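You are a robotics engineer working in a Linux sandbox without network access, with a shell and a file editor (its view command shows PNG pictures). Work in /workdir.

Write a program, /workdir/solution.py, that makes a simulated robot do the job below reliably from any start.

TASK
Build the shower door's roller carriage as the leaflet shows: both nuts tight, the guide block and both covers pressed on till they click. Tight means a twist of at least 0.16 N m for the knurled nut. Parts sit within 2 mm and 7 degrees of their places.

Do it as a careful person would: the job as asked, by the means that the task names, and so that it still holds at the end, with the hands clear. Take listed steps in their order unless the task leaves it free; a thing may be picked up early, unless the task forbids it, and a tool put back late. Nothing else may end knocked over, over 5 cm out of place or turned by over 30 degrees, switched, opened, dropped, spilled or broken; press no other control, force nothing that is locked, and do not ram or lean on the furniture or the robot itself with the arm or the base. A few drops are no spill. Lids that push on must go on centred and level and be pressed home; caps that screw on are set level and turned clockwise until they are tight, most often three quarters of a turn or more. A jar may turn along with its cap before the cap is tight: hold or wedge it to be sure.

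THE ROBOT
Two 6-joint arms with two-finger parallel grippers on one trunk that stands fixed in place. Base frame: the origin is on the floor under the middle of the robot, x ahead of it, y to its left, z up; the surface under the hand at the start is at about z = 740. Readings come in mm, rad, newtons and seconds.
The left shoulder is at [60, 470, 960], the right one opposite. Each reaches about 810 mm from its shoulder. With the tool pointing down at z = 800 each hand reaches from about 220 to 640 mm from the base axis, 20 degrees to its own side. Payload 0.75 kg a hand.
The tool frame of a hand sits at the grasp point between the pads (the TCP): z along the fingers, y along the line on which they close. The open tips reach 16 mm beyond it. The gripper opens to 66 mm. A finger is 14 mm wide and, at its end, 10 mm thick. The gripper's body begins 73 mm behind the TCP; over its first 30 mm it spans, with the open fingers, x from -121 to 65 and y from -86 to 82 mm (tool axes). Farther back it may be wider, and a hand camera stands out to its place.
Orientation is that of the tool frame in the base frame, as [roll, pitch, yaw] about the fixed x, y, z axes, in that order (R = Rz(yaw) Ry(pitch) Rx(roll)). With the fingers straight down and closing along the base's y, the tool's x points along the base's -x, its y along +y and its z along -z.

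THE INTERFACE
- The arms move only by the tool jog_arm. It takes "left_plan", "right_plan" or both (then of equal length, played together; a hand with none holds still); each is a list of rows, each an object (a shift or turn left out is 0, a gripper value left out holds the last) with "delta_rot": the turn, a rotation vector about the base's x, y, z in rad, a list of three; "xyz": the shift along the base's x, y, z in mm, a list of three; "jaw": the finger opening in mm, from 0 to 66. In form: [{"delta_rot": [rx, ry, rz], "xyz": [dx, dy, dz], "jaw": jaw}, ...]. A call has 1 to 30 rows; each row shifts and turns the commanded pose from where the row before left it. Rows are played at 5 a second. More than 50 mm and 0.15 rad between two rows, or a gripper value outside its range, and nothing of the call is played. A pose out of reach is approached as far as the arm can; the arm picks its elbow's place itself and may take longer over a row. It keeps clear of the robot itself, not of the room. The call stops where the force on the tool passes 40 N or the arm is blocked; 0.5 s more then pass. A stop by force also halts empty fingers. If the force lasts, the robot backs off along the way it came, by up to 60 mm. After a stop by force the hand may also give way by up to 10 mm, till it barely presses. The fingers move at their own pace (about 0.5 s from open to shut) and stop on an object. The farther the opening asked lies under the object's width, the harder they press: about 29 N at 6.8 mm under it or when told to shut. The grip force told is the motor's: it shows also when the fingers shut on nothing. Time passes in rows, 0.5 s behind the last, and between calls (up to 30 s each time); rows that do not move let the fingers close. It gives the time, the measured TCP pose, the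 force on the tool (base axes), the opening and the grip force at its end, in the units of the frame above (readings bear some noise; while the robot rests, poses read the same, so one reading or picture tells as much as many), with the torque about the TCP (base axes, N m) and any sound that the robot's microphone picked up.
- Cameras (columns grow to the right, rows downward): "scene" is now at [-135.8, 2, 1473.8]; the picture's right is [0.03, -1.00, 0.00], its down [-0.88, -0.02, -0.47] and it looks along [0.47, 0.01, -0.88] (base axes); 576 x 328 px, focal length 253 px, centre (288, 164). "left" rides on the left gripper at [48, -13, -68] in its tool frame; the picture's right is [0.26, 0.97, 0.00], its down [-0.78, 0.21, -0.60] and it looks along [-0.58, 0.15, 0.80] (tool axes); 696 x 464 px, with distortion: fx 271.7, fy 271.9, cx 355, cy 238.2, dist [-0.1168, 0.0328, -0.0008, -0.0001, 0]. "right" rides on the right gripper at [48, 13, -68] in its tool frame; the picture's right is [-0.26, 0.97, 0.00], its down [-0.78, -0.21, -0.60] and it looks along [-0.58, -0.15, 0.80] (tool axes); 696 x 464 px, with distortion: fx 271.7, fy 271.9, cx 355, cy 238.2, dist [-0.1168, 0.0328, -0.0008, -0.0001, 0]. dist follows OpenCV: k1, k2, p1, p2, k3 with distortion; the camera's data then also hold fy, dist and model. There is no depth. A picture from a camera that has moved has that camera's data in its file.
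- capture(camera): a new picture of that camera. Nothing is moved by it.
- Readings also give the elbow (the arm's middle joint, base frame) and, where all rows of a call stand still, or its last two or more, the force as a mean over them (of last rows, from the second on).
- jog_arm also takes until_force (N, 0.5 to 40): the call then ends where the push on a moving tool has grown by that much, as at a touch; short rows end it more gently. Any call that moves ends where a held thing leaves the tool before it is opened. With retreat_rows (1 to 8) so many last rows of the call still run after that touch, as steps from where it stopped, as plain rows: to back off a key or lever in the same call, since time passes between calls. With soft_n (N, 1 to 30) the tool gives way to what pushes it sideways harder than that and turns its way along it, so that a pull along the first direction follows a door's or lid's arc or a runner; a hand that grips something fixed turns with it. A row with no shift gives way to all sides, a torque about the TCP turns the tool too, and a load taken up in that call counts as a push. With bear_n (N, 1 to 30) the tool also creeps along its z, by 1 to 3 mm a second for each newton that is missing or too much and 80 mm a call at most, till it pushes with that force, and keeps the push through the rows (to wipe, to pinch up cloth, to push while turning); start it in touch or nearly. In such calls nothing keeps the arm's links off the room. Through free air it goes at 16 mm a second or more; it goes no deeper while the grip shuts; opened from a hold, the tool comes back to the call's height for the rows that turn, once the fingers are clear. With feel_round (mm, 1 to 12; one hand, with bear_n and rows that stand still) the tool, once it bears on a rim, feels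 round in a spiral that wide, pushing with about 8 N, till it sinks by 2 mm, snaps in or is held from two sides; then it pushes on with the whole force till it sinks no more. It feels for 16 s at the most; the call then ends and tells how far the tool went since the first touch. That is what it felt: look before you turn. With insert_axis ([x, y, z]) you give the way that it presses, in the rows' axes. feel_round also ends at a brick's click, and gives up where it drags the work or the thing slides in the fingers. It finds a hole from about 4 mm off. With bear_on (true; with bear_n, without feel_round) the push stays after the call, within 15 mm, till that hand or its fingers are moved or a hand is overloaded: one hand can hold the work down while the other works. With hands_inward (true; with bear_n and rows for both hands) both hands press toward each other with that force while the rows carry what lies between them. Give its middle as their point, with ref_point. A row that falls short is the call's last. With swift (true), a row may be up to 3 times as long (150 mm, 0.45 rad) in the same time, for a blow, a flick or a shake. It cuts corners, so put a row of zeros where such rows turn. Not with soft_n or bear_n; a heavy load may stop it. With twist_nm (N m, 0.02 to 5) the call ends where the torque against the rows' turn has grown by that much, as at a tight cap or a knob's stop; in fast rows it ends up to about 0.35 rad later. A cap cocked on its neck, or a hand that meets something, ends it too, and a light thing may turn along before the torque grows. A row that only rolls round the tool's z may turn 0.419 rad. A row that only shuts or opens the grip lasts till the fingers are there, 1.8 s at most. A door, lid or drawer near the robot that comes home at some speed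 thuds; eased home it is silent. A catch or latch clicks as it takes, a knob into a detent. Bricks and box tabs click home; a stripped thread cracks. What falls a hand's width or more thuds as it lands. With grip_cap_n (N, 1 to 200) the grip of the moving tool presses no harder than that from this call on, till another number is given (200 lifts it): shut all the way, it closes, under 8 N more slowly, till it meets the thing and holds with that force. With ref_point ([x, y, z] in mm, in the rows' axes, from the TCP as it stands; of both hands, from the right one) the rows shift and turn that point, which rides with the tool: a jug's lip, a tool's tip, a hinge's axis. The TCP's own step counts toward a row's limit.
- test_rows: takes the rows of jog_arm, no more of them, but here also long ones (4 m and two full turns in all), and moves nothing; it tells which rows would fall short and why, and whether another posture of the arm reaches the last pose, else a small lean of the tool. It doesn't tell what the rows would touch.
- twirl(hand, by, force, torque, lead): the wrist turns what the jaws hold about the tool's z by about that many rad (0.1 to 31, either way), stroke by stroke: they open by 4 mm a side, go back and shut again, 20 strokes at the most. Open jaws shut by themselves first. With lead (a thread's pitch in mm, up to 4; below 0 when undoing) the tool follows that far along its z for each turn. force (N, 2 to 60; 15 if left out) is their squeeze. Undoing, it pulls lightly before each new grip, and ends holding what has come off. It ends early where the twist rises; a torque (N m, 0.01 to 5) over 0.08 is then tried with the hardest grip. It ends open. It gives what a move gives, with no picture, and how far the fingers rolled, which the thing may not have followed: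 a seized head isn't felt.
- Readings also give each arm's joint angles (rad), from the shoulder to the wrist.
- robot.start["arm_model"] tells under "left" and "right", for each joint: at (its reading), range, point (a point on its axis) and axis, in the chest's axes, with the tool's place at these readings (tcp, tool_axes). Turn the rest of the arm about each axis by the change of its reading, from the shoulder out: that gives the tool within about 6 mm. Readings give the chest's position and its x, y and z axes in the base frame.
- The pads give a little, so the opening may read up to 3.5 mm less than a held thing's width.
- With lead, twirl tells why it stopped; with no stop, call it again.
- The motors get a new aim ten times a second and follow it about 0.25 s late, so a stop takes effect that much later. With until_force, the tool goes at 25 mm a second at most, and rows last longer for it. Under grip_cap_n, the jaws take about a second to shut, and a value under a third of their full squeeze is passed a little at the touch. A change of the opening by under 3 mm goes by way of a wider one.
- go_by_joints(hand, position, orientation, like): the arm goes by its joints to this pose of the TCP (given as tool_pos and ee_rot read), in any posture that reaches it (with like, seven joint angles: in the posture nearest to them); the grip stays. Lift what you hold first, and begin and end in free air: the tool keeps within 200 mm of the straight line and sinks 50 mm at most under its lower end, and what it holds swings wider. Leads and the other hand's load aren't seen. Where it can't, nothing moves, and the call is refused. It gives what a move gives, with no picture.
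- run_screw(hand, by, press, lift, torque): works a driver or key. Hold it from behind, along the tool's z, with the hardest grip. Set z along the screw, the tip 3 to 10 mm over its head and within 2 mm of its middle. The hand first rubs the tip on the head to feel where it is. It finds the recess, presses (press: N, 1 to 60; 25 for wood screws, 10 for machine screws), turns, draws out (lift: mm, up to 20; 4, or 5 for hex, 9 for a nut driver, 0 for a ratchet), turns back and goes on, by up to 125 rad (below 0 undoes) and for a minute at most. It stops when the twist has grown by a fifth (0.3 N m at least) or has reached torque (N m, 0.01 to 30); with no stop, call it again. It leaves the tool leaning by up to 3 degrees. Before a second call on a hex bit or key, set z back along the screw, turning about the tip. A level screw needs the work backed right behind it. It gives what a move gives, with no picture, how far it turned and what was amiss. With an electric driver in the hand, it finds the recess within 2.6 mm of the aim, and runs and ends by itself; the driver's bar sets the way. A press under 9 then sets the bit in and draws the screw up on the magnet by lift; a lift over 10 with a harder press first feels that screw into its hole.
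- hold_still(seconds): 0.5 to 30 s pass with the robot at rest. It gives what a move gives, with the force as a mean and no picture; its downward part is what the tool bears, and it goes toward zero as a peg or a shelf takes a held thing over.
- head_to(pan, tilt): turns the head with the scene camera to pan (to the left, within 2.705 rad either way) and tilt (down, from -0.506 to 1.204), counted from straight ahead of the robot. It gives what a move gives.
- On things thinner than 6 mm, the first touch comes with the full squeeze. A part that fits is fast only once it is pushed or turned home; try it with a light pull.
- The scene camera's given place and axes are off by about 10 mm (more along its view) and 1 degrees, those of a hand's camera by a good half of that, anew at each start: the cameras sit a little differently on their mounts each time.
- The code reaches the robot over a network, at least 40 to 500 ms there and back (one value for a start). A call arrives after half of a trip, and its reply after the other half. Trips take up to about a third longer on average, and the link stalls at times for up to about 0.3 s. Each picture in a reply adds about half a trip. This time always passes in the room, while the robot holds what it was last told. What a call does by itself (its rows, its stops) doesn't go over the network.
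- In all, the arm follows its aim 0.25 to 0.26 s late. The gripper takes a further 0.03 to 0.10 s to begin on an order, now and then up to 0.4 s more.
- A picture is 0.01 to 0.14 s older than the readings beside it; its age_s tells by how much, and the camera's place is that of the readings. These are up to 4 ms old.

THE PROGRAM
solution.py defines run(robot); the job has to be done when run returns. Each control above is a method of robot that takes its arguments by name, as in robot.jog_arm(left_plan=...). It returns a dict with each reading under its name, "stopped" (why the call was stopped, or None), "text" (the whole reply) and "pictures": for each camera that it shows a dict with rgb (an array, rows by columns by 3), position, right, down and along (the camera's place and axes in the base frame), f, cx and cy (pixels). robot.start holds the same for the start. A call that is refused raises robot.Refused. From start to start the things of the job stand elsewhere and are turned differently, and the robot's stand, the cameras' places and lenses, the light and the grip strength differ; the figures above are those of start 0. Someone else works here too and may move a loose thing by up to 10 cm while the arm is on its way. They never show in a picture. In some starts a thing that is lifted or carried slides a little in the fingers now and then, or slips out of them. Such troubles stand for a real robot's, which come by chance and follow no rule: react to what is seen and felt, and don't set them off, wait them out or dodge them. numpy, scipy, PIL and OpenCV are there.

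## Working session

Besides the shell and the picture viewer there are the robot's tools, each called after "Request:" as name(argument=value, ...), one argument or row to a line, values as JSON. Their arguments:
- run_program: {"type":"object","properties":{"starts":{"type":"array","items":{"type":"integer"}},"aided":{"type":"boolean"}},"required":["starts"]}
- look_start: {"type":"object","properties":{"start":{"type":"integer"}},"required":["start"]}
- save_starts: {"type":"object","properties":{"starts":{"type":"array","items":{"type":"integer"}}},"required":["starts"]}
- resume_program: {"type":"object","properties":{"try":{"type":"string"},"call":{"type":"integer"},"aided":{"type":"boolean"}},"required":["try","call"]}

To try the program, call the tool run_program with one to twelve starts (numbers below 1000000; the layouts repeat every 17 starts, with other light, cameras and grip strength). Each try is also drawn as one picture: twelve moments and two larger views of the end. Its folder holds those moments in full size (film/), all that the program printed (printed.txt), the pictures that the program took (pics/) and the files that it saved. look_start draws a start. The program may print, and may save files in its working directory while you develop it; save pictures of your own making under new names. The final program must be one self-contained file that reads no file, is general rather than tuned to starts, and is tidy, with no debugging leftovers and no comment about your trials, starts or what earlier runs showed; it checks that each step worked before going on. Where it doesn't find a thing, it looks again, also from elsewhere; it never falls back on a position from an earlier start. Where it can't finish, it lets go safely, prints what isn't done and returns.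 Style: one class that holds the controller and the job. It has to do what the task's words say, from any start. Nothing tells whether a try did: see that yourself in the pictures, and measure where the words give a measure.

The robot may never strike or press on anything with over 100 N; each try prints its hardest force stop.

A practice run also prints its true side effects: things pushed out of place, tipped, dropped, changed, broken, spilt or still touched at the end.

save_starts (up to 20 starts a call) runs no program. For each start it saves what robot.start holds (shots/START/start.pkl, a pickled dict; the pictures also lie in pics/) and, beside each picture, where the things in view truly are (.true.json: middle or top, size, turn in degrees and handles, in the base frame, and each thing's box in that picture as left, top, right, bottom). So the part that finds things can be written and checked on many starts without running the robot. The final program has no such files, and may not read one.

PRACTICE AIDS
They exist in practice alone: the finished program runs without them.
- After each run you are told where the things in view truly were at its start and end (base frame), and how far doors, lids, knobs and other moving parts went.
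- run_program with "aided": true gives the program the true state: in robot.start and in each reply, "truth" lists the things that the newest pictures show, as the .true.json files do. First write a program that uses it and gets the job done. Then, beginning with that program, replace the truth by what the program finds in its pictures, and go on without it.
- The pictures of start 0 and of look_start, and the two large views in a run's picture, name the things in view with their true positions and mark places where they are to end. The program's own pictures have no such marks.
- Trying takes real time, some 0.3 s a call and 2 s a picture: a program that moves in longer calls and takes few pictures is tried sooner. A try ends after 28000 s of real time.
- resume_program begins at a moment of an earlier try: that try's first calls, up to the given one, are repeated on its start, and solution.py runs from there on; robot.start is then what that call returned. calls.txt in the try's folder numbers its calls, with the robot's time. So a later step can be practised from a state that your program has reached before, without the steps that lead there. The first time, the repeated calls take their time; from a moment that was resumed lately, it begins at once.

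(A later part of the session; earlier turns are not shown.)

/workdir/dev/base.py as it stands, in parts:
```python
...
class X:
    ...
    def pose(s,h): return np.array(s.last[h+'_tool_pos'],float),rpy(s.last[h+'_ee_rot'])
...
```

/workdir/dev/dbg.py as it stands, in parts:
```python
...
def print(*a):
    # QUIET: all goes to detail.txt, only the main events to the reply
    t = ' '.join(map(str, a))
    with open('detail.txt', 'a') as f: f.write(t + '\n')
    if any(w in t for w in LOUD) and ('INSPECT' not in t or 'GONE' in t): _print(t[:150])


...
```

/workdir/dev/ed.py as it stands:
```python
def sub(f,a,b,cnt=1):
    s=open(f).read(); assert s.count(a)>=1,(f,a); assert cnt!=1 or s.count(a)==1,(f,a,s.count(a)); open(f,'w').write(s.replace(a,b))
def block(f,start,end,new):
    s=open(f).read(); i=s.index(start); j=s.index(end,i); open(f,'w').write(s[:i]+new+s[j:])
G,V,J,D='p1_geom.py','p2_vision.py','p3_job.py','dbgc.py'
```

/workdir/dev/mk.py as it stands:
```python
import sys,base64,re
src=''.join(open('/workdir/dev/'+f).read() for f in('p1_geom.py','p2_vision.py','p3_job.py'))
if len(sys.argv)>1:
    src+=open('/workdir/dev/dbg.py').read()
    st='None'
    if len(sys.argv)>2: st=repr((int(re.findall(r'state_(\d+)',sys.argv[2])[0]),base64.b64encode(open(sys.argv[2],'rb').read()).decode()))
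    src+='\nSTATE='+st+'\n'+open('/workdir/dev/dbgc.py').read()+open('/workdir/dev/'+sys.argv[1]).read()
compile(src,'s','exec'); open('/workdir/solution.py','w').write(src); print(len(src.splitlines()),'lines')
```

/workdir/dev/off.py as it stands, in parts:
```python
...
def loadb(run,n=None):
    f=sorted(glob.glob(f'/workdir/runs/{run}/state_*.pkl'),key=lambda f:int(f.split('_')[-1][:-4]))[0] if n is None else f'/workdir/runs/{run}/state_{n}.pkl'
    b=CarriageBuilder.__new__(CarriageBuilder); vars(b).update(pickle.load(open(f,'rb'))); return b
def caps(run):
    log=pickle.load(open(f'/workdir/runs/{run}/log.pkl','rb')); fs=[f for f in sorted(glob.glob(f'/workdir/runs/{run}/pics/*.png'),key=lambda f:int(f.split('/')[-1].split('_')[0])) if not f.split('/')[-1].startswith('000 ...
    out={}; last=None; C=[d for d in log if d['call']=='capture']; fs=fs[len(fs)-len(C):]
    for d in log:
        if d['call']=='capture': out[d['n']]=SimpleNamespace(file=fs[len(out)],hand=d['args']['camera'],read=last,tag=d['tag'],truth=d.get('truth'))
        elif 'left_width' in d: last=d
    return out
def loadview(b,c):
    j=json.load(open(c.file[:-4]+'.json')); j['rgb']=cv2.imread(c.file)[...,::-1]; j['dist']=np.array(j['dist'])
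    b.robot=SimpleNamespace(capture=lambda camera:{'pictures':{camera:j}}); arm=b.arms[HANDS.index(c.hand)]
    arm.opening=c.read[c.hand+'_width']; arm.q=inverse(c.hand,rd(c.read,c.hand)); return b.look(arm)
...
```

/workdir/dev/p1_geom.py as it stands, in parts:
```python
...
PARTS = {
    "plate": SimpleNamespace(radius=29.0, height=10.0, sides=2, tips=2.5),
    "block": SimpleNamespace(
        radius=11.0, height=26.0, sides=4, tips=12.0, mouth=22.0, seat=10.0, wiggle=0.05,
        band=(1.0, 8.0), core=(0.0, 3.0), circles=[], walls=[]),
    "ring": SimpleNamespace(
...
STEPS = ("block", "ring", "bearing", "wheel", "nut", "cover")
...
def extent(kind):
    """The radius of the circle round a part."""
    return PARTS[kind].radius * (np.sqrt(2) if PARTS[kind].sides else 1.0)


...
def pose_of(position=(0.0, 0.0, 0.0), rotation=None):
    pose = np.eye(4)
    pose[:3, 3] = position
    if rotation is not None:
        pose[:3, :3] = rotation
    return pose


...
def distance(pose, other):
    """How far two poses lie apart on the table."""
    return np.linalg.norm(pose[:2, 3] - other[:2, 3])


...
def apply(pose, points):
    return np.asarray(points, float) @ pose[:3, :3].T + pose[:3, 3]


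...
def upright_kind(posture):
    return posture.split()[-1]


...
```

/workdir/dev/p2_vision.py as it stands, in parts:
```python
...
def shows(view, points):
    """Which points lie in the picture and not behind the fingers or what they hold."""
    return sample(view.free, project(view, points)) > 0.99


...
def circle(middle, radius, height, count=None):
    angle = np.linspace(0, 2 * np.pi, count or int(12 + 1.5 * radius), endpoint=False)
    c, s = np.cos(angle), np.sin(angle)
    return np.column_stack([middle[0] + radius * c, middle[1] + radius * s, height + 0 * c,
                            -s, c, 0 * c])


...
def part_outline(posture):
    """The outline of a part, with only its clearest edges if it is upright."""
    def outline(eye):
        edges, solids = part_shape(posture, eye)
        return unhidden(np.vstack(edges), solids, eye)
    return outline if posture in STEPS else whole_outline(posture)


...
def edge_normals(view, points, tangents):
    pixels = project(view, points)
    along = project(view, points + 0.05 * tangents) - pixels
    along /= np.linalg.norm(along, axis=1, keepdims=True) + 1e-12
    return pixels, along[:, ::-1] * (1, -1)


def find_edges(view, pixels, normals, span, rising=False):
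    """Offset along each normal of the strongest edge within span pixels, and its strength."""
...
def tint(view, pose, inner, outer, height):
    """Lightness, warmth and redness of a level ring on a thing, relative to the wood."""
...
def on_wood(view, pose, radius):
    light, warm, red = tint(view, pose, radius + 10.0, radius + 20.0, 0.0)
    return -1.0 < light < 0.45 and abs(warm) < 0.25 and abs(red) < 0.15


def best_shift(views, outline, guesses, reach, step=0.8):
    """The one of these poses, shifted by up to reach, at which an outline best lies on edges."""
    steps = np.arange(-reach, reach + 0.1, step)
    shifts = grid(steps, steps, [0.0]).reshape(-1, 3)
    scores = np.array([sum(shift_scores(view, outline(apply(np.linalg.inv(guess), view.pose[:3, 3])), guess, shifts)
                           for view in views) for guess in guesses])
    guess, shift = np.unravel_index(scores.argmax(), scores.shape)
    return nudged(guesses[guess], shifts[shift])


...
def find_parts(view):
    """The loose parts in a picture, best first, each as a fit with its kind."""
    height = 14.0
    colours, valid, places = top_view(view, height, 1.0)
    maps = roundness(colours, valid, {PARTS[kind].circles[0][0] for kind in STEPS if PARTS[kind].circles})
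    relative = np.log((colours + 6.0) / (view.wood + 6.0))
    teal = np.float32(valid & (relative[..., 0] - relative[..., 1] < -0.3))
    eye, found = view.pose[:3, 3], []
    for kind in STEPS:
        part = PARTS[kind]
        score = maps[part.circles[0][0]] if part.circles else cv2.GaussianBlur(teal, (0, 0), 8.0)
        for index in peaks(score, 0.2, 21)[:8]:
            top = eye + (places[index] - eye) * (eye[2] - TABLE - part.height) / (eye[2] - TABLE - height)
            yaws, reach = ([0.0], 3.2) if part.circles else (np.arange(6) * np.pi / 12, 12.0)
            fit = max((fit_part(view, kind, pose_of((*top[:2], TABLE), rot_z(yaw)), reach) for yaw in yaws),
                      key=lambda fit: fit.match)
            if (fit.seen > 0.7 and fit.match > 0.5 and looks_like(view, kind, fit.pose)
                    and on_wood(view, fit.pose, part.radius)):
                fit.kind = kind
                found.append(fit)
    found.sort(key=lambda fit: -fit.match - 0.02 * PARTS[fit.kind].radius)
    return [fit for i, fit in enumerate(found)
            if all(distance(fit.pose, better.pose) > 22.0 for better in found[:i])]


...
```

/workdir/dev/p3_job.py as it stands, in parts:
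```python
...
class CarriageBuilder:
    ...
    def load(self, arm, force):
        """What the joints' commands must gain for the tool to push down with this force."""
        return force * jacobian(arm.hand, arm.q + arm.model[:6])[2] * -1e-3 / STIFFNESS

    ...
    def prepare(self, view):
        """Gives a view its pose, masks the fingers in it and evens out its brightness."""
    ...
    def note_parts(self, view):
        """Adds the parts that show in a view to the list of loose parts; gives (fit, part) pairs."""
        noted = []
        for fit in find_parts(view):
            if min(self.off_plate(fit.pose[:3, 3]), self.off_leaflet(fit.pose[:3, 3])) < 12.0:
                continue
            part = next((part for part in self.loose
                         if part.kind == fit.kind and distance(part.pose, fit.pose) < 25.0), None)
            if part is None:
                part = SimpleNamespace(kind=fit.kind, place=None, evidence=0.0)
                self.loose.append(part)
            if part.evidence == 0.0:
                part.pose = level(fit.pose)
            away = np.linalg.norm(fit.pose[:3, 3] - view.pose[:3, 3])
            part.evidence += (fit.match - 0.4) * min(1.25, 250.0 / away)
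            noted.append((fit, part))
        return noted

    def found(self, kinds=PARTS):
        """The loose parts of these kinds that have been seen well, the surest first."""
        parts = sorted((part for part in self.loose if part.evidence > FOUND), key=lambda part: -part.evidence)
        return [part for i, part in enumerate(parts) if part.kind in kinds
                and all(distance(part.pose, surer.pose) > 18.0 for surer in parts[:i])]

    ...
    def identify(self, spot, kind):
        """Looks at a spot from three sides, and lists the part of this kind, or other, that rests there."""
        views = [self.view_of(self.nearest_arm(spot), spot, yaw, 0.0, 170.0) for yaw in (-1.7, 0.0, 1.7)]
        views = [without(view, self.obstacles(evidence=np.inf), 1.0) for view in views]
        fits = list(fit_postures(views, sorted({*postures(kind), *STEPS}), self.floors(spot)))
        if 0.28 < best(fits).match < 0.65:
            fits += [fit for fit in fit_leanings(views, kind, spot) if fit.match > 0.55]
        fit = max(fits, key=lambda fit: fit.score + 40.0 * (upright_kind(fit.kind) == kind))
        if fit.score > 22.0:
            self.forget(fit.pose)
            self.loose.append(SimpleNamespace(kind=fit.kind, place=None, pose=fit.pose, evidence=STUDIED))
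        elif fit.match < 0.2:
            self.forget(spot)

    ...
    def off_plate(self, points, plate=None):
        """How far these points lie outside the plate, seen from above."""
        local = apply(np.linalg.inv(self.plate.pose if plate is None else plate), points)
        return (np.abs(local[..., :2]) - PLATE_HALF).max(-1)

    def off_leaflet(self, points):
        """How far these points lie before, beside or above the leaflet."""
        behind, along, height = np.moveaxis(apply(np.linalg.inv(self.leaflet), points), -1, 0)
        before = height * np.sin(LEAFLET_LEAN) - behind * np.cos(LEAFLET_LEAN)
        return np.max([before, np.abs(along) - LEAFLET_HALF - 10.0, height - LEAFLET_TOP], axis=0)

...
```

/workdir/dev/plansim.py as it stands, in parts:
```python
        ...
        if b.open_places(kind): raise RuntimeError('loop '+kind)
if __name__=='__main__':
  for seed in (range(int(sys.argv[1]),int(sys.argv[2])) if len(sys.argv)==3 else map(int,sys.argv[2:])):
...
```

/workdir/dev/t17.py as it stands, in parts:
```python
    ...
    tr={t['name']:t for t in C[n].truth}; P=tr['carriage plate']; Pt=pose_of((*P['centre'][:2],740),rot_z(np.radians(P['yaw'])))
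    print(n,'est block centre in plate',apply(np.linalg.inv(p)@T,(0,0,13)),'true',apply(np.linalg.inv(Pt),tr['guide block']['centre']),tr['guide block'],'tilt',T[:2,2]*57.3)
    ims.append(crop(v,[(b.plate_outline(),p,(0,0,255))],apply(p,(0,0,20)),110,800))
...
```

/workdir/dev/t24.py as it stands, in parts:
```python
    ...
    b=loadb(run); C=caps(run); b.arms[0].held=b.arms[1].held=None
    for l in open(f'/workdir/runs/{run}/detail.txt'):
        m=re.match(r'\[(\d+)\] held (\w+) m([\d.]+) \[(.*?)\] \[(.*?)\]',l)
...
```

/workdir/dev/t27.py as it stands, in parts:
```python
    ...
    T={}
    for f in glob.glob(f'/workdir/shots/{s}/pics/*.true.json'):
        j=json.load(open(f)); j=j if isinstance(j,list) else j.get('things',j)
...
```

View /workdir/dev/v3408.png

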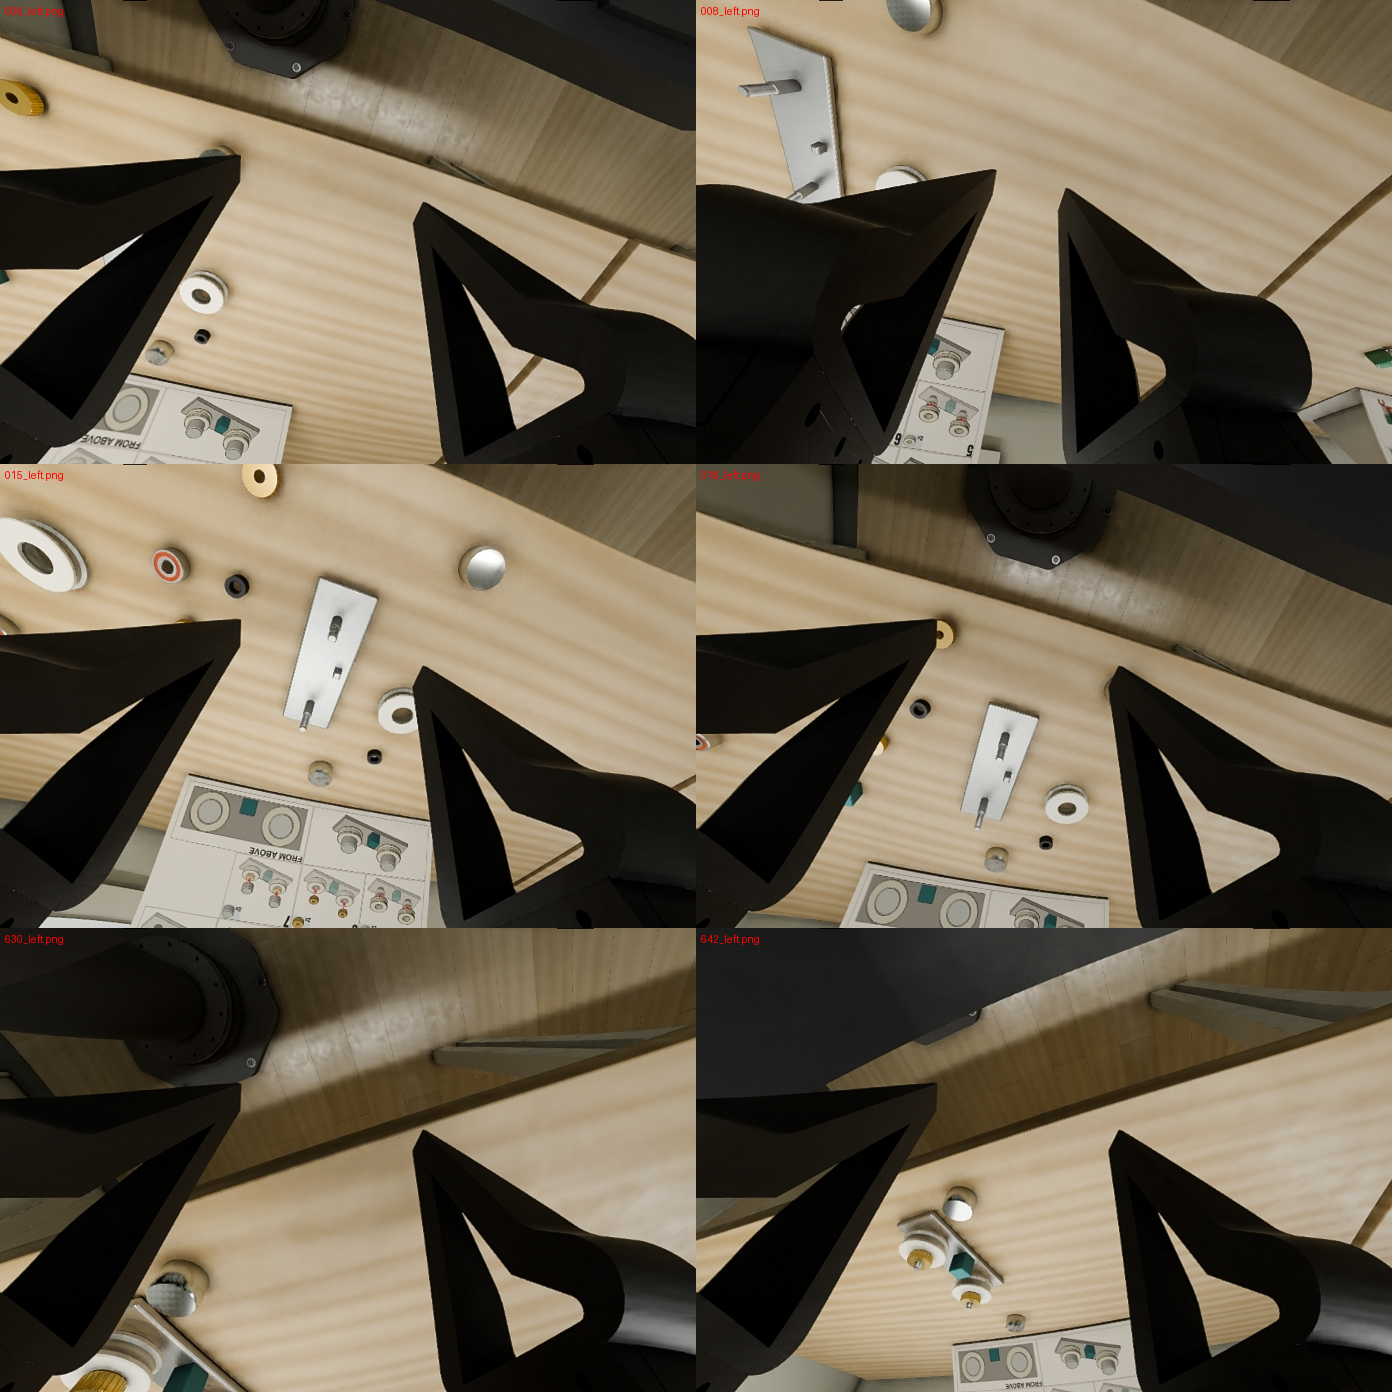

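```bash
cd /workdir/dev; sed -n '/^def find_edges/,/^def steadiest/p;/^def roundness/,/^def tint/p' p2_vision.py; sed -n '/^def loadsv/,$p' off.py | cut -c1-250; ls ../runs/027_start100/pics | wc -l; ls ../runs/026_start21/pics | wc -l; ls ../runs/025_start20/pics | wc -l
```

```text
def find_edges(view, pixels, normals, span, rising=False):
    """Offset along each normal of the strongest edge within span pixels, and its strength."""
    steps = np.arange(-span - 0.5, span + 0.51, 0.5)
    across = pixels[:, None] + normals[:, None] * steps[:, None]
    along = normals[:, None, ::-1] * (-1, 1)
    profile = sum(sample(view.image, across + k * along) for k in (-1, 0, 1)) / 3
    slope, steps = profile[:, 2:] - profile[:, :-2], steps[1:-1]
    slope = slope.mean(-1) if rising else np.linalg.norm(slope, axis=-1)
    peak = np.argmax(slope * (1 - 0.4 * (steps / span) ** 2), axis=1)
    inner = np.clip(peak, 1, len(steps) - 2)
    a, b, c = (slope[np.arange(len(peak)), inner + k] for k in (-1, 0, 1))
    offset = steps[inner] + 0.5 * np.clip(0.5 * (a - c) / np.minimum(a - 2 * b + c, -1e-6), -1, 1)
    return offset, np.where(peak == inner, b, 0.0)


def fit_outline(view, outline, guess, doubt, spans=(4, 2.5, 1.5, 1.5), start=None, rising=False):
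    """Fits a thing's pose to the edges in a picture, given a guess and its six standard errors.

    Gives the pose, what the picture tells about it (information matrix), the share of the
    outline that is in view, and the share of that which lies on an edge.
    """
    pose = guess if start is None else start
    prior = np.diag(1 / np.square(doubt))
    for span in spans:
        edges = outline(apply(np.linalg.inv(pose), view.pose[:3, 3]))
        seen = shows(view, apply(pose, edges[:, :3]))
        if seen.sum() < 8:
            return SimpleNamespace(pose=pose, information=np.zeros((6, 6)), seen=0.0, match=0.0, points=0)
        local = edges[seen, :3]
        pixels, normals = edge_normals(view, apply(pose, local), edges[seen, 3:] @ pose[:3, :3].T)
        offset, strength = find_edges(view, pixels, normals, span, rising)
        found = pixels + normals * offset[:, None]
        trust = np.clip((strength - 4.0) / 8.0, 0.0, 1.0) / 0.4 ** 2
        for scale in (span / 2, span / 3, span / 4):
            points = apply(pose, local)
            pixels = project(view, points)
            miss = ((found - pixels) * normals).sum(1)
            slope = np.column_stack([((project(view, points + 0.01 * axis) - pixels) * normals).sum(1)
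                                     for axis in np.eye(3)]) / 0.01
            slope = np.hstack([slope, np.cross(points - pose[:3, 3], slope)])
            weighted = slope.T * trust / (1 + (miss / scale) ** 2)
            information = weighted @ slope
            pull = weighted @ miss - prior @ difference(pose, guess)
            pose = nudged(pose, np.linalg.solve(information + prior, pull))
    match = np.mean((np.abs(miss) < 0.9) & (strength > 8.0))
    return SimpleNamespace(pose=pose, information=information, seen=seen.mean(), match=match, points=seen.sum())


def steadiest(fits):
def roundness(colours, valid, radii):
    """For each radius, a map of how well a circle around each pixel lies on edges."""
    soft = cv2.GaussianBlur(colours, (0, 0), 0.7)
    gx, gy = cv2.Sobel(soft, -1, 0, 1) / 8, cv2.Sobel(soft, -1, 1, 0) / 8
    weight = cv2.erode(np.float32(valid), np.ones((5, 5))) / ((gx * gx + gy * gy).sum(-1) + 6.0 ** 2)
    straight, diagonal = (gx * gx - gy * gy).sum(-1) * weight, 2 * (gx * gy).sum(-1) * weight
    maps = {}
    for radius in radii:
        x, y = np.moveaxis(grid(*[np.arange(-int(radius) - 4, int(radius) + 5)] * 2), -1, 0)
        out = np.hypot(x, y) + 1e-9
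        band = np.exp(-0.5 * (out - radius) ** 2)
        band /= band.sum() * out ** 2
        maps[radius] = (cv2.filter2D(straight, -1, np.float32(band * (x * x - y * y)))
                        + cv2.filter2D(diagonal, -1, np.float32(band * 2 * x * y)))
    return maps


def peaks(score, least, apart):
    """Indices of the local maxima above least, best first."""
    highest = cv2.dilate(score, np.ones((apart, apart)))
    found = np.argwhere((score >= highest) & (score > least))
    return [tuple(i) for i in found[np.argsort(-score[tuple(found.T)])]]


def tint(view, pose, inner, outer, height):
def loadsv(run):
    b=CarriageBuilder.__new__(CarriageBuilder); vars(b).update(pickle.load(open(f'/tmp/sv_{run}.pkl','rb')))
    for v in b.V[0]+b.V[1]: v.image=np.float32(v.image); v.free=np.float32(v.free)
    return b
224
228
54
```

```bash
cd /workdir/dev; export OMP_NUM_THREADS=1; cat > t35.py <<'E'
from off import *
NAME={'guide block':'block','spacer ring':'ring','ball bearing':'bearing','grooved wheel':'wheel','knurled nut':'nut','axle cover':'cover'}
def feats(v,fit):
    k=fit.kind; part=PARTS[k]; pose=fit.pose
    e=part_outline(k)(apply(np.linalg.inv(pose),v.pose[:3,3])); s=shows(v,apply(pose,e[:,:3]))
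    px,n=edge_normals(v,apply(pose,e[s,:3]),e[s,3:]@pose[:3,:3].T); o,st=find_edges(v,px,n,1.5)
    rough=[]
    for r in (extent(k)+7,extent(k)+11,extent(k)+15):
        e=circle((0,0),r,part.height/2,40); s=shows(v,apply(pose,e[:,:3]))
        if s.sum()>5:
            px,n=edge_normals(v,apply(pose,e[s,:3]),e[s,3:]@pose[:3,:3].T); rough+=list(find_edges(v,px,n,1.5)[1])
    return dict(kind=k,xy=pose[:2,3],match=fit.match,seen=fit.seen,away=np.linalg.norm(pose[:3,3]-v.pose[:3,3]),strength=np.median(st),
                rough=np.mean(np.array(rough)>8) if rough else 0,tint=tint(v,pose,part.radius+10,part.radius+20,0))
def truth_of(run):
    s=int(run.split('start')[1])%17; d=json.load(open(glob.glob(f'/workdir/shots/{s}/pics/*scene.true.json')[0])); T=[]
    for f in glob.glob(f'/workdir/shots/{s}/pics/*.true.json'):
        T+=[(NAME[t['name']],np.array(t['centre'][:2])) for t in json.load(open(f)) if t['name'] in NAME]
    return T
if __name__=='__main__':
    runs=sorted(r.split('/')[-1] for p in ('026','027','029','034') for r in glob.glob(f'/workdir/runs/{p}_*'))[int(sys.argv[1])::2]; out=[]
    for run in runs:
        b=loadb(run); C=caps(run); T=truth_of(run)
        for a in b.arms: a.held=None
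        for i,(n,c) in enumerate(list(C.items())[:24]):
            T+=[(NAME[t['name']],np.array(t['centre'][:2])) for t in c.truth or [] if t['name'] in NAME]
        for i,(n,c) in enumerate(list(C.items())[:24]):
            v=loadview(b,c)
            for fit in find_parts(v):
                if min(b.off_plate(fit.pose[:3,3]),b.off_leaflet(fit.pose[:3,3]))<12: continue
                f=feats(v,fit); f.update(run=run,i=i,true=any(k==fit.kind and np.linalg.norm(p-f['xy'])<14 for k,p in T),
                                         near=min(np.linalg.norm(p-f['xy']) for k,p in T)); out.append(f)
        pickle.dump(out,open(f'/tmp/det{sys.argv[1]}.pkl','wb')); print(run,len(out),flush=True)
E
(timeout 560 python3 t35.py 0 > /tmp/t35_0.txt 2>&1 &) ; timeout 560 python3 t35.py 1 > /tmp/t35_1.txt 2>&1; sleep 5; tail -n 3 /tmp/t35_0.txt /tmp/t35_1.txt
```

```text
==> /tmp/t35_0.txt <==
    T+=[(NAME[t['name']],np.array(t['centre'][:2])) for t in json.load(open(f)) if t['name'] in NAME]
                                                                                   ~^^^^^^^^
TypeError: string indices must be integers, not 'str'

==> /tmp/t35_1.txt <==
    T+=[(NAME[t['name']],np.array(t['centre'][:2])) for t in json.load(open(f)) if t['name'] in NAME]
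                                                                                   ~^^^^^^^^
TypeError: string indices must be integers, not 'str'
```

```bash
cd /workdir/dev; export OMP_NUM_THREADS=1; sed -i "s/for t in json.load(open(f)) if/for t in json.load(open(f))['things'] if/" t35.py; (timeout 560 python3 t35.py 0 > /tmp/t35_0.txt 2>&1 &) ; timeout 560 python3 t35.py 1 > /tmp/t35_1.txt 2>&1; sleep 10; tail -n 3 /tmp/t35_0.txt /tmp/t35_1.txt
```

```text
==> /tmp/t35_0.txt <==
034_start1012 1267
034_start1014 1372
034_start1016 1457

==> /tmp/t35_1.txt <==
034_start1013 1158
034_start1015 1239
034_start1017 1315
```

```bash
cd /workdir/dev; export OMP_NUM_THREADS=1; cat > t36.py <<'E'
from t35 import *
D=pickle.load(open('/tmp/det0.pkl','rb'))+pickle.load(open('/tmp/det1.pkl','rb'))
F=[d for d in D if not d['true']]; T=[d for d in D if d['true']]
print(len(T),len(F))
for k in STEPS:
    t=[d for d in T if d['kind']==k]
    print(k,len(t),'match',np.percentile([d['match'] for d in t],[5,50]),'strength',np.percentile([d['strength'] for d in t],[1,5,50]),'rough',np.percentile([d['rough'] for d in t],[50,90,95,99]),'light',np.percentile([d['tint'][0] for d in t],[1,5,50]))
ev=lambda d:(d['match']-.4)*min(1.25,250/d['away'])
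for d in sorted(F,key=ev)[::-1][:40]:
    print(d['run'],d['i'],d['kind'],d['xy'].round(),'ev %.2f m%.2f s%.2f str %.0f rough %.2f near %.0f'%(ev(d),d['match'],d['seen'],d['strength'],d['rough'],d['near']),d['tint'])
# the floor patch
b=loadb('027_start110')
for n,h in (('006','left'),('018','left'),('630','left'),('015','left')):
    f=f'/workdir/runs/036_start3408/pics/{n}_{h}.png'; j=json.load(open(f[:-4]+'.json'))
    v=SimpleNamespace(arm=b.arms[0],q=b.arms[0].q,opening=66.,image=np.float32(cv2.imread(f)[...,::-1]),dist=np.array(j['dist']),focal=np.array([j['f'],j['fy']]),centre=np.array([j['cx'],j['cy']]))
    b.prepare(v); R=np.column_stack([j['right'],j['down'],j['along']]); u,_,w=np.linalg.svd(R); v.pose=pose_of(j['position'],u@w)
    for fit in find_parts(v):
        d=feats(v,fit); print(n,d['kind'],d['xy'].round(),'ev %.2f m%.2f s%.2f str %.0f rough %.2f'%(ev(d),d['match'],d['seen'],d['strength'],d['rough']),d['tint'])
E
python3 t36.py
```

```text
2717 55
block 220 match [0.85 0.97] strength [33.81 37.08 56.89] rough [0.22 0.35 0.4  0.45] light [-0.21 -0.13  0.03]
ring 510 match [0.78 0.88] strength [27.87 42.02 77.08] rough [0.11 0.25 0.29 0.34] light [-0.47 -0.08  0.08]
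bearing 513 match [0.68 0.8 ] strength [30.53 36.23 57.32] rough [0.2  0.36 0.4  0.45] light [-0.17 -0.08  0.06]
wheel 471 match [0.82 0.95] strength [40.54 44.95 66.93] rough [0.26 0.4  0.43 0.5 ] light [-0.1  -0.06  0.07]
nut 516 match [0.84 0.95] strength [29.09 34.13 56.59] rough [0.21 0.37 0.42 0.49] light [-0.14 -0.08  0.07]
cover 487 match [0.71 0.85] strength [13.29 18.57 34.98] rough [0.23 0.36 0.38 0.48] light [-0.13 -0.08  0.06]
027_start101 15 ring [240.  82.] ev 0.38 m0.75 s0.75 str 21 rough 0.29 near 7 [-0.04  0.   -0.  ]
034_start1011 0 cover [261. 408.] ev 0.23 m0.67 s1.00 str 21 rough 0.52 near 223 [ 0.37 -0.23 -0.06]
034_start1011 5 cover [260. 117.] ev 0.23 m0.65 s1.00 str 25 rough 0.69 near 114 [ 0.2  -0.24 -0.07]
034_start1017 5 ring [338. 213.] ev 0.21 m0.67 s0.88 str 59 rough 0.46 near 3 [-0.08  0.02  0.01]
026_start35 11 ring [281. 132.] ev 0.21 m0.70 s1.00 str 27 rough 0.33 near 17 [-0.   -0.03 -0.01]
027_start110 5 cover [271.  50.] ev 0.21 m0.62 s1.00 str 17 rough 0.22 near 72 [ 0.06 -0.14 -0.03]
026_start28 2 cover [537.  97.] ev 0.19 m0.66 s0.73 str 18 rough 0.15 near 18 [ 0.12 -0.08 -0.02]
034_start1011 0 cover [261. 288.] ev 0.19 m0.60 s1.00 str 18 rough 0.69 near 119 [ 0.35 -0.23 -0.07]
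027_start109 21 cover [432.  41.] ev 0.18 m0.55 s0.79 str 19 rough 0.05 near 10 [-0.03  0.01  0.  ]
034_start1010 19 block [ 412. -153.] ev 0.18 m0.66 s1.00 str 66 rough 0.14 near 22 [ 0.13 -0.09 -0.03]
029_start1001 21 cover [545.  30.] ev 0.17 m0.60 s1.00 str 28 rough 0.38 near 22 [ 0.1  -0.15 -0.05]
029_start1003 1 nut [456. 153.] ev 0.17 m0.62 s1.00 str 12 rough 0.20 near 24 [ 0.1  -0.11 -0.03]
029_start1008 5 cover [254. 141.] ev 0.17 m0.58 s1.00 str 12 rough 0.36 near 105 [-0.1  -0.12 -0.04]
029_start1006 4 block [491. -51.] ev 0.16 m0.60 s0.73 str 62 rough 0.05 near 17 [ 0.01 -0.03 -0.02]
027_start102 4 cover [450. 215.] ev 0.15 m0.60 s0.83 str 14 rough 0.16 near 20 [-0.06  0.04  0.  ]
026_start28 13 cover [ 430. -162.] ev 0.15 m0.56 s0.81 str 20 rough 0.40 near 18 [-0.14  0.07  0.02]
026_start31 11 cover [318. 102.] ev 0.15 m0.60 s0.73 str 26 rough 0.24 near 17 [ 0.17 -0.15 -0.05]
026_start31 11 ring [321. 131.] ev 0.15 m0.61 s1.00 str 22 rough 0.37 near 16 [ 0.09 -0.08 -0.02]
029_start1003 1 nut [446. 242.] ev 0.15 m0.57 s1.00 str 11 rough 0.14 near 21 [ 0.02 -0.06 -0.02]
034_start1013 12 ring [ 414. -134.] ev 0.15 m0.61 s1.00 str 38 rough 0.39 near 11 [-0.01 -0.01  0.  ]
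027_start103 15 cover [277. 103.] ev 0.15 m0.53 s0.75 str 17 rough 0.04 near 22 [ 0.02 -0.01 -0.01]
027_start108 5 cover [312. 372.] ev 0.14 m0.62 s1.00 str 23 rough 0.34 near 24 [ 0.08 -0.07 -0.03]
034_start1017 15 cover [447. -87.] ev 0.14 m0.55 s0.83 str 31 rough 0.47 near 21 [ 0.22 -0.12 -0.04]
034_start1011 7 cover [ 431. -210.] ev 0.13 m0.56 s1.00 str 17 rough 0.25 near 27 [ 0.18 -0.14 -0.04]
027_start110 18 cover [357. 191.] ev 0.13 m0.54 s0.77 str 10 rough 0.06 near 20 [ 0.01 -0.03 -0.01]
027_start105 21 ring [ 399. -173.] ev 0.13 m0.59 s1.00 str 33 rough 0.62 near 4 [ 0.1  -0.04 -0.01]
027_start105 4 cover [477.  37.] ev 0.13 m0.56 s0.75 str 27 rough 0.37 near 9 [-0.1   0.06  0.02]
027_start110 5 cover [264. 141.] ev 0.13 m0.54 s1.00 str 14 rough 0.48 near 94 [ 0.31 -0.11 -0.02]
034_start1011 5 cover [260.  31.] ev 0.13 m0.54 s1.00 str 22 rough 0.42 near 74 [-0.16 -0.07 -0.02]
027_start102 15 cover [434. -19.] ev 0.12 m0.54 s1.00 str 28 rough 0.33 near 34 [ 0.11 -0.04 -0.01]
027_start101 0 cover [252.  91.] ev 0.12 m0.57 s0.77 str 13 rough 0.15 near 16 [ 0.15 -0.15 -0.04]
034_start1017 12 cover [ 431. -318.] ev 0.12 m0.58 s1.00 str 41 rough 0.66 near 23 [ 0.17 -0.12 -0.04]
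027_start107 0 cover [263. 314.] ev 0.12 m0.53 s1.00 str 16 rough 0.48 near 161 [ 0.26 -0.16 -0.04]
027_start109 19 block [ 411. -154.] ev 0.12 m0.57 s1.00 str 57 rough 0.12 near 21 [ 0.11 -0.09 -0.03]
027_start110 13 ring [648. 125.] ev 0.12 m0.56 s0.79 str 36 rough 0.65 near 2 [-0.03 -0.06 -0.02]
029_start1008 15 cover [589. 165.] ev 0.12 m0.54 s1.00 str 24 rough 0.22 near 29 [ 0.16 -0.1  -0.03]
027_start107 0 cover [261. 336.] ev 0.11 m0.52 s1.00 str 8 rough 0.51 near 175 [ 0.25 -0.12 -0.03]
029_start1001 22 cover [550.  23.] ev 0.11 m0.52 s1.00 str 28 rough 0.25 near 19 [ 0.1  -0.15 -0.05]
029_start1008 11 cover [260. -97.] ev 0.11 m0.52 s1.00 str 13 rough 0.37 near 175 [-0.38 -0.12 -0.04]
027_start110 5 cover [265. 109.] ev 0.11 m0.52 s1.00 str 13 rough 0.53 near 116 [ 0.28 -0.14 -0.04]
006 cover [255. 320.] ev 0.27 m0.69 s1.00 str 13 rough 0.61 [ 0.38 -0.15 -0.03]
006 cover [242. 350.] ev 0.22 m0.65 s1.00 str 17 rough 0.43 [ 0.27 -0.17 -0.04]
006 cover [254. 289.] ev 0.19 m0.60 s1.00 str 19 rough 0.62 [ 0.21 -0.16 -0.04]
006 cover [255. 410.] ev 0.12 m0.54 s1.00 str 13 rough 0.39 [ 0.22 -0.12 -0.03]
006 cover [256. 381.] ev 0.13 m0.54 s1.00 str 11 rough 0.53 [ 0.34 -0.16 -0.04]
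018 cover [258. 120.] ev 0.27 m0.69 s1.00 str 18 rough 0.56 [ 0.1  -0.15 -0.04]
018 cover [261. 153.] ev 0.24 m0.67 s1.00 str 21 rough 0.60 [ 0.36 -0.12 -0.03]
018 cover [251. 184.] ev 0.14 m0.56 s1.00 str 13 rough 0.44 [ 0.14 -0.08 -0.02]
015 wheel [510. 190.] ev 0.28 m0.76 s1.00 str 80 rough 0.28 [ 0.04 -0.04 -0.02]
015 cover [346. 202.] ev 0.39 m0.83 s1.00 str 39 rough 0.08 [-0.01 -0.01 -0.01]
015 nut [330.  14.] ev 0.45 m0.88 s0.72 str 150 rough 0.01 [ 0.03 -0.02 -0.  ]
015 ring [418.  -2.] ev 0.49 m0.96 s1.00 str 72 rough 0.15 [ 0.03 -0.01 -0.  ]
015 ring [598. 185.] ev 0.28 m0.83 s1.00 str 98 rough 0.22 [ 0.12 -0.07 -0.02]
015 bearing [412. -60.] ev 0.16 m0.60 s1.00 str 74 rough 0.14 [0.03 0.01 0.  ]
```

```bash
cd /workdir/dev; export OMP_NUM_THREADS=1; cat > t37.py <<'E'
from t35 import *
import re
D=pickle.load(open('/tmp/det0.pkl','rb'))+pickle.load(open('/tmp/det1.pkl','rb'))
for k in STEPS: print(k,'true match-rough',np.percentile([d['match']-d['rough'] for d in D if d['true'] and d['kind']==k],[0,1,3,10,50]))
def roughness(view,pose,radius,h):
    edges=np.vstack([circle((0,0),radius+more,h,40) for more in (7.,11.,15.)])
    edges=edges[shows(view,apply(pose,edges[:,:3]))]
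    if len(edges)<10: return 0.
    pixels,normals=edge_normals(view,apply(pose,edges[:,:3]),edges[:,3:]@pose[:3,:3].T)
    return np.mean(find_edges(view,pixels,normals,1.5)[1]>8.)
rows=[]
for r in sorted(glob.glob('/workdir/runs/029_*')+glob.glob('/workdir/runs/034_*')):
    run=r.split('/')[-1]; b=loadb(run); C=caps(run); ns=sorted(C)
    for a in b.arms: a.held=None
    for l in open(r+'/detail.txt'):
        m=re.match(r'\[(\d+)\] IDENTIFY \[.*?\] (.*?) m([\d.]+) s(-?\d+) .*\[([-\d. ]+)\] (-?\d+) truth (.*)',l)
        if not m or int(m[4])<=15: continue
        kind=m[2]; p=np.array(m[5].split(),float); T=eval(m[7]); near=np.hypot(*(np.array(T[0][1][:2])-p[:2])) if T else 999
        V=[loadview(b,C[n]) for n in [n for n in ns if n<=int(m[1])][-3:]]
        pose=pose_of(p); R=[roughness(v,pose,extent(kind),PARTS[kind].height/2) for v in V]
        rows.append((near<12 and NAME.get(T[0][0])==upright_kind(kind),float(m[3])-np.mean(R),run,m[1],kind,p.round(),m[3],m[4],np.round(R,2),round(near),T[0][0] if T else None))
for ok in (True,False):
    S=sorted([x for x in rows if x[0]==ok],key=lambda x:x[1],reverse=not ok); print('REAL' if ok else 'FALSE',len(S))
    for x in S[:14 if ok else 40]: print('  %.2f'%x[1],*x[2:])
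E
timeout 560 python3 t37.py
```

```text
block true match-rough [0.38 0.44 0.51 0.58 0.74]
ring true match-rough [-0.01  0.42  0.48  0.6   0.77]
bearing true match-rough [0.16 0.24 0.29 0.37 0.6 ]
wheel true match-rough [0.14 0.36 0.42 0.51 0.68]
nut true match-rough [0.28 0.4  0.47 0.56 0.72]
cover true match-rough [0.16 0.28 0.4  0.47 0.62]Traceback (most recent call last):
  File "/workdir/dev/t37.py", line 20, in <module>
    pose=pose_of(p); R=[roughness(v,pose,extent(kind),PARTS[kind].height/2) for v in V]
  File "<string>", line 136, in pose_of
ValueError: could not broadcast input array from shape (2,) into shape (3,)
```

```bash
cd /workdir/dev; export OMP_NUM_THREADS=1; grep -h IDENTIFY ../runs/029_start1001/detail.txt | head -2; sed -i "s/kind=m\[2\]; p=np.array(m\[5\].split(),float);/kind=m[2]; p=np.r_[np.array(m[5].split(),float),740.][:3];/" t37.py; timeout 560 python3 t37.py | tail -n +7
```

```text
[77] IDENTIFY [ 239.72 -115.2   740.  ] lying block m0.25 s-38 | block m0.22 s-45 | cover m0.15 s-48 | nut m0.18 s-50 [ 228.83 -117.45] -175 truth [('spacer ring', [347.0, -120.0, 745.0], 0)]
[86] IDENTIFY [385.34  23.08 750.  ] block m0.84 s106 | upturned block m0.65 s80 | lying block m0.52 s36 | ring m0.34 s-13 [385.12  23.44] -9 truth [('guide block', [380.0, 29.0, 763.0], 0)]
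REAL 123
  0.23 029_start1008 118 lying block [428.  55. 740.] 0.46 18 [0.41 0.12 0.17] 9 guide block
  0.40 029_start1001 272 lying wheel [349.  29. 740.] 0.50 50 [0.12 0.09 0.09] 8 grooved wheel
  0.48 034_start1012 388 40-degree wheel [362. -28. 751.] 0.62 74 [0.15 0.14 0.14] 4 grooved wheel
  0.51 034_start1017 325 lying bearing [296. 128. 740.] 0.62 92 [0.12 0.11 0.09] 4 ball bearing
  0.57 034_start1012 213 bearing [385. -10. 750.] 0.81 156 [0.26 0.19 0.26] 5 ball bearing
  0.59 029_start1005 77 lying block [ 428. -128.  740.] 0.73 96 [0.18 0.11 0.14] 8 guide block
  0.60 029_start1005 149 ring [367. -58. 740.] 0.78 77 [0.21 0.17 0.16] 8 spacer ring
  0.60 034_start1017 451 10-degree wheel [ 317. -138.  740.] 0.76 156 [0.08 0.17 0.23] 2 grooved wheel
  0.61 029_start1001 157 ring [416. -24. 740.] 0.88 98 [0.25 0.28 0.28] 9 spacer ring
  0.66 034_start1010 652 nut [450.  92. 750.] 0.88 105 [0.19 0.18 0.28] 3 knurled nut
  0.66 034_start1012 473 nut [647. 186. 740.] 0.77 83 [0.09 0.2  0.02] 9 knurled nut
  0.67 029_start1001 566 upturned nut [506.  86. 740.] 0.74 120 [0.09 0.08 0.05] 10 knurled nut
  0.67 029_start1002 387 lying nut [390.  96. 740.] 0.79 124 [0.21 0.06 0.09] 9 knurled nut
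  0.69 029_start1005 218 bearing [559. 106. 740.] 0.77 149 [0.13 0.1  0.01] 12 ball bearing
FALSE 33
  0.51 034_start1017 912 150-degree cover [ 231. -120.  724.] 0.71 21 [0.12 0.17 0.31] 24 ball bearing
  0.50 034_start1014 998 105-degree cover [357. -26. 751.] 0.70 16 [0.21 0.18 0.22] 25 guide block
  0.47 029_start1006 107 block [290.  33. 740.] 0.68 67 [0.26 0.18 0.19] 4 carriage plate
  0.38 034_start1016 186 nut [424. 100. 740.] 0.50 23 [0.11 0.14 0.11] 1 ball bearing
  0.30 034_start1011 1419 105-degree cover [273. 103. 737.] 0.54 28 [0.12 0.23 0.36] 117 knurled nut
  0.29 034_start1011 1744 110-degree cover [270. 293. 745.] 0.56 31 [0.21 0.39 0.22] 211 knurled nut
  0.28 034_start1011 1301 105-degree cover [271. -68. 739.] 0.56 33 [0.45 0.23 0.14] 221 knurled nut
  0.28 029_start1007 332 ring [308. 161. 740.] 0.55 31 [0.25 0.24 0.32] 6 ball bearing
  0.27 034_start1011 1044 115-degree cover [ 262. -127.  749.] 0.53 25 [0.37 0.13 0.27] 277 knurled nut
  0.27 034_start1015 94 105-degree block [313. -72. 734.] 0.49 22 [0.16 0.22 0.28] 72 carriage plate
  0.27 034_start1011 1068 70-degree cover [275. 373. 735.] 0.52 24 [0.27 0.37 0.12] 278 knurled nut
  0.26 034_start1011 1463 75-degree cover [269. -59. 752.] 0.58 36 [0.44 0.35 0.16] 215 knurled nut
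  0.26 034_start1011 1143 65-degree cover [ 268. -252.  736.] 0.49 19 [0.27 0.21 0.21] 390 knurled nut
  0.26 034_start1011 1375 75-degree cover [274. -72. 734.] 0.53 27 [0.41 0.26 0.13] 223 knurled nut
  0.25 034_start1011 1496 105-degree cover [ 273. -109.  731.] 0.49 18 [0.36 0.21 0.15] 256 knurled nut
  0.25 034_start1011 924 70-degree cover [261.  81. 738.] 0.48 17 [0.22 0.18 0.3 ] 134 knurled nut
  0.24 034_start1011 838 block [280. 426. 740.] 0.51 20 [0.47 0.08 0.25] 326 knurled nut
  0.24 034_start1011 1283 75-degree cover [ 271. -132.  740.] 0.49 18 [0.42 0.19 0.16] 277 knurled nut
  0.24 034_start1011 831 block [233. 278. 740.] 0.51 26 [0.34 0.06 0.42] 223 knurled nut
  0.23 029_start1005 237 block [339. -44. 740.] 0.48 18 [0.23 0.25 0.28] 11 ball bearing
  0.23 034_start1015 135 block [307. -62. 750.] 0.49 16 [0.23 0.26 0.3 ] 60 carriage plate
  0.21 029_start1007 319 ring [308. 162. 740.] 0.49 19 [0.28 0.22 0.34] 6 ball bearing
  0.21 034_start1011 1389 100-degree cover [274.  36. 734.] 0.48 16 [0.11 0.38 0.32] 142 knurled nut
  0.21 034_start1016 113 110-degree block [268.  69. 747.] 0.45 16 [0.23 0.22 0.28] 120 carriage plate
  0.21 034_start1016 243 95-degree block [256. 269. 740.] 0.54 41 [0.26 0.37 0.38] 238 ball bearing
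  0.21 034_start1011 1671 70-degree cover [277. 442. 733.] 0.48 16 [0.29 0.35 0.18] 342 knurled nut
  0.20 034_start1011 1723 110-degree cover [273. 102. 733.] 0.51 22 [0.14 0.38 0.4 ] 118 knurled nut
  0.17 029_start1003 684 lying nut [ 283. -106.  740.] 0.52 39 [0.57 0.26 0.22] 28 grooved wheel
  0.17 034_start1011 1553 70-degree cover [273. 131. 735.] 0.50 20 [0.17 0.35 0.47] 116 knurled nut
  0.17 034_start1016 201 lying block [228. 284. 740.] 0.47 18 [0.34 0.06 0.51] 269 ball bearing
  0.16 034_start1011 910 110-degree cover [273. 103. 731.] 0.48 17 [0.18 0.35 0.43] 117 knurled nut
  0.12 034_start1011 852 10-degree cover [252. 308. 736.] 0.51 22 [0.32 0.41 0.42] 233 knurled nut
  0.04 034_start1011 1678 block [242. 362. 740.] 0.50 22 [0.45 0.4  0.52] 284 knurled nut
```

```bash
cd /workdir/dev; export OMP_NUM_THREADS=1; python3 - <<'E'
from ed import *
sub(V,'''def best_shift(views''','''def roughness(view, kind, pose):
    """The share of the ground around a part in which edges turn up by chance."""
    rings = np.vstack([circle((0, 0), extent(kind) + more, PARTS[kind].height / 2, 40) for more in (7.0, 11.0, 15.0)])
    rings = rings[shows(view, apply(pose, rings[:, :3]))]
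    if len(rings) < 10:
        return 0.0
    pixels, normals = edge_normals(view, apply(pose, rings[:, :3]), rings[:, 3:] @ pose[:3, :3].T)
    return np.mean(find_edges(view, pixels, normals, 1.5)[1] > 8.0)


def best_shift(views''')
sub(V,'''                    and on_wood(view, fit.pose, part.radius)):''','''                    and on_wood(view, fit.pose, part.radius) and fit.match > roughness(view, kind, fit.pose) + 0.24):''')
sub(J,'''        if fit.score > 22.0:
''','''        if fit.score > 22.0 and fit.match > np.mean([roughness(view, fit.kind, fit.pose) for view in views]) + 0.31:
''')
sub(J,'''distance(part.pose, fit.pose) < 25.0), None)''','''distance(part.pose, fit.pose) < 22.0), None)''')
E
python3 mk.py; python3 lint.py | head -3; sed -n '/^def extent/,/^def places_for/p' p1_geom.py
cat > t38.py <<'E'
from t35 import *
# evidence of real and false parts after the survey views, with the new test
runs=sorted(r.split('/')[-1] for p in ('026','027','029','034') for r in glob.glob(f'/workdir/runs/{p}_*'))[int(sys.argv[1])::2]
for run in runs:
    b=loadb(run); C=caps(run); T=truth_of(run); b.loose=[]
    for a in b.arms: a.held=None
    for n,c in list(C.items())[:12]:
        T+=[(NAME[t['name']],np.array(t['centre'][:2])) for t in c.truth or [] if t['name'] in NAME]
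        b.note_parts(loadview(b,c))
    ok=lambda p:any(k==p.kind and np.linalg.norm(x-p.pose[:2,3])<14 for k,x in T)
    print(run,'found',len(b.found()),'real',sum(map(ok,b.found())),'weakest',np.sort([p.evidence for p in b.loose if ok(p)])[:2],'false',[(p.kind,round(p.evidence,2)) for p in b.loose if not ok(p)],flush=True)
E
(timeout 500 python3 t38.py 0 > /tmp/t38_0.txt 2>&1 &) ; timeout 500 python3 t38.py 1 > /tmp/t38_1.txt 2>&1; sleep 15; sort /tmp/t38_0.txt /tmp/t38_1.txt | sed 's/np.float64//g' | cut -c1-170; python3 t36.py | tail -8
```

```text
2005 lines
lines 2005 long []
unused ['__init__']
unused in tool {'self'}
def extent(kind):
    """The radius of the circle round a part."""
    return PARTS[kind].radius * (np.sqrt(2) if PARTS[kind].sides else 1.0)


def places_for(kind):
026_start21 found 11 real 11 weakest [0.36 0.92] false []
026_start26 found 10 real 10 weakest [0.3  0.42] false []
026_start28 found 11 real 11 weakest [0.41 1.01] false [('cover', (0.19))]
026_start31 found 11 real 11 weakest [0.78 0.8 ] false []
026_start35 found 11 real 11 weakest [0.44 0.62] false [('ring', (0.21))]
026_start44 found 10 real 10 weakest [0.46 0.81] false []
027_start100 found 11 real 11 weakest [0.69 0.92] false []
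027_start101 found 11 real 10 weakest [0.73 0.73] false [('cover', (0.71))]
027_start102 found 11 real 11 weakest [0.5 1. ] false []
027_start103 found 11 real 11 weakest [0.46 0.54] false [('cover', (0.1))]
027_start104 found 11 real 11 weakest [0.92 1.02] false []
027_start105 found 11 real 11 weakest [0.72 0.78] false []
027_start106 found 10 real 10 weakest [0.31 0.56] false []
027_start107 found 11 real 11 weakest [0.93 1.07] false []
027_start108 found 11 real 11 weakest [0.79 1.07] false [('cover', (0.14))]
027_start109 found 11 real 11 weakest [0.68 0.86] false []
027_start110 found 11 real 11 weakest [0.38 0.52] false [('cover', (0.21))]
027_start111 found 11 real 11 weakest [0.4  0.71] false []
029_start1001 found 11 real 11 weakest [0.71 0.86] false []
029_start1002 found 11 real 11 weakest [0.58 0.79] false []
029_start1003 found 11 real 11 weakest [0.87 1.04] false [('nut', (0.17)), ('nut', (0.15))]
029_start1004 found 11 real 11 weakest [0.48 0.58] false []
029_start1005 found 11 real 11 weakest [0.81 0.98] false [('cover', (0.1)), ('cover', (0.07))]
029_start1006 found 12 real 11 weakest [0.77 0.8 ] false [('block', (0.66))]
029_start1007 found 11 real 11 weakest [0.45 0.77] false []
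029_start1008 found 11 real 11 weakest [1.08 1.19] false []
034_start1010 found 11 real 11 weakest [0.65 0.9 ] false []
034_start1011 found 11 real 11 weakest [0.44 0.81] false [('cover', (0.13))]
034_start1012 found 11 real 11 weakest [0.38 0.47] false []
034_start1013 found 9 real 9 weakest [0.33 0.35] false []
034_start1014 found 11 real 11 weakest [0.4  0.77] false [('ring', (0.09))]
034_start1015 found 11 real 11 weakest [0.9  0.96] false []
034_start1016 found 11 real 11 weakest [0.72 0.97] false []
034_start1017 found 11 real 11 weakest [0.89 0.92] false []
029_start1008 11 cover [260. -97.] ev 0.11 m0.52 s1.00 str 13 rough 0.37 near 175 [-0.38 -0.12 -0.04]
027_start110 5 cover [265. 109.] ev 0.11 m0.52 s1.00 str 13 rough 0.53 near 116 [ 0.28 -0.14 -0.04]
015 wheel [510. 190.] ev 0.28 m0.76 s1.00 str 80 rough 0.28 [ 0.04 -0.04 -0.02]
015 cover [346. 202.] ev 0.39 m0.83 s1.00 str 39 rough 0.08 [-0.01 -0.01 -0.01]
015 nut [330.  14.] ev 0.45 m0.88 s0.72 str 150 rough 0.01 [ 0.03 -0.02 -0.  ]
015 ring [418.  -2.] ev 0.49 m0.96 s1.00 str 72 rough 0.15 [ 0.03 -0.01 -0.  ]
015 ring [598. 185.] ev 0.28 m0.83 s1.00 str 98 rough 0.22 [ 0.12 -0.07 -0.02]
015 bearing [412. -60.] ev 0.16 m0.60 s1.00 str 74 rough 0.14 [0.03 0.01 0.  ]
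```

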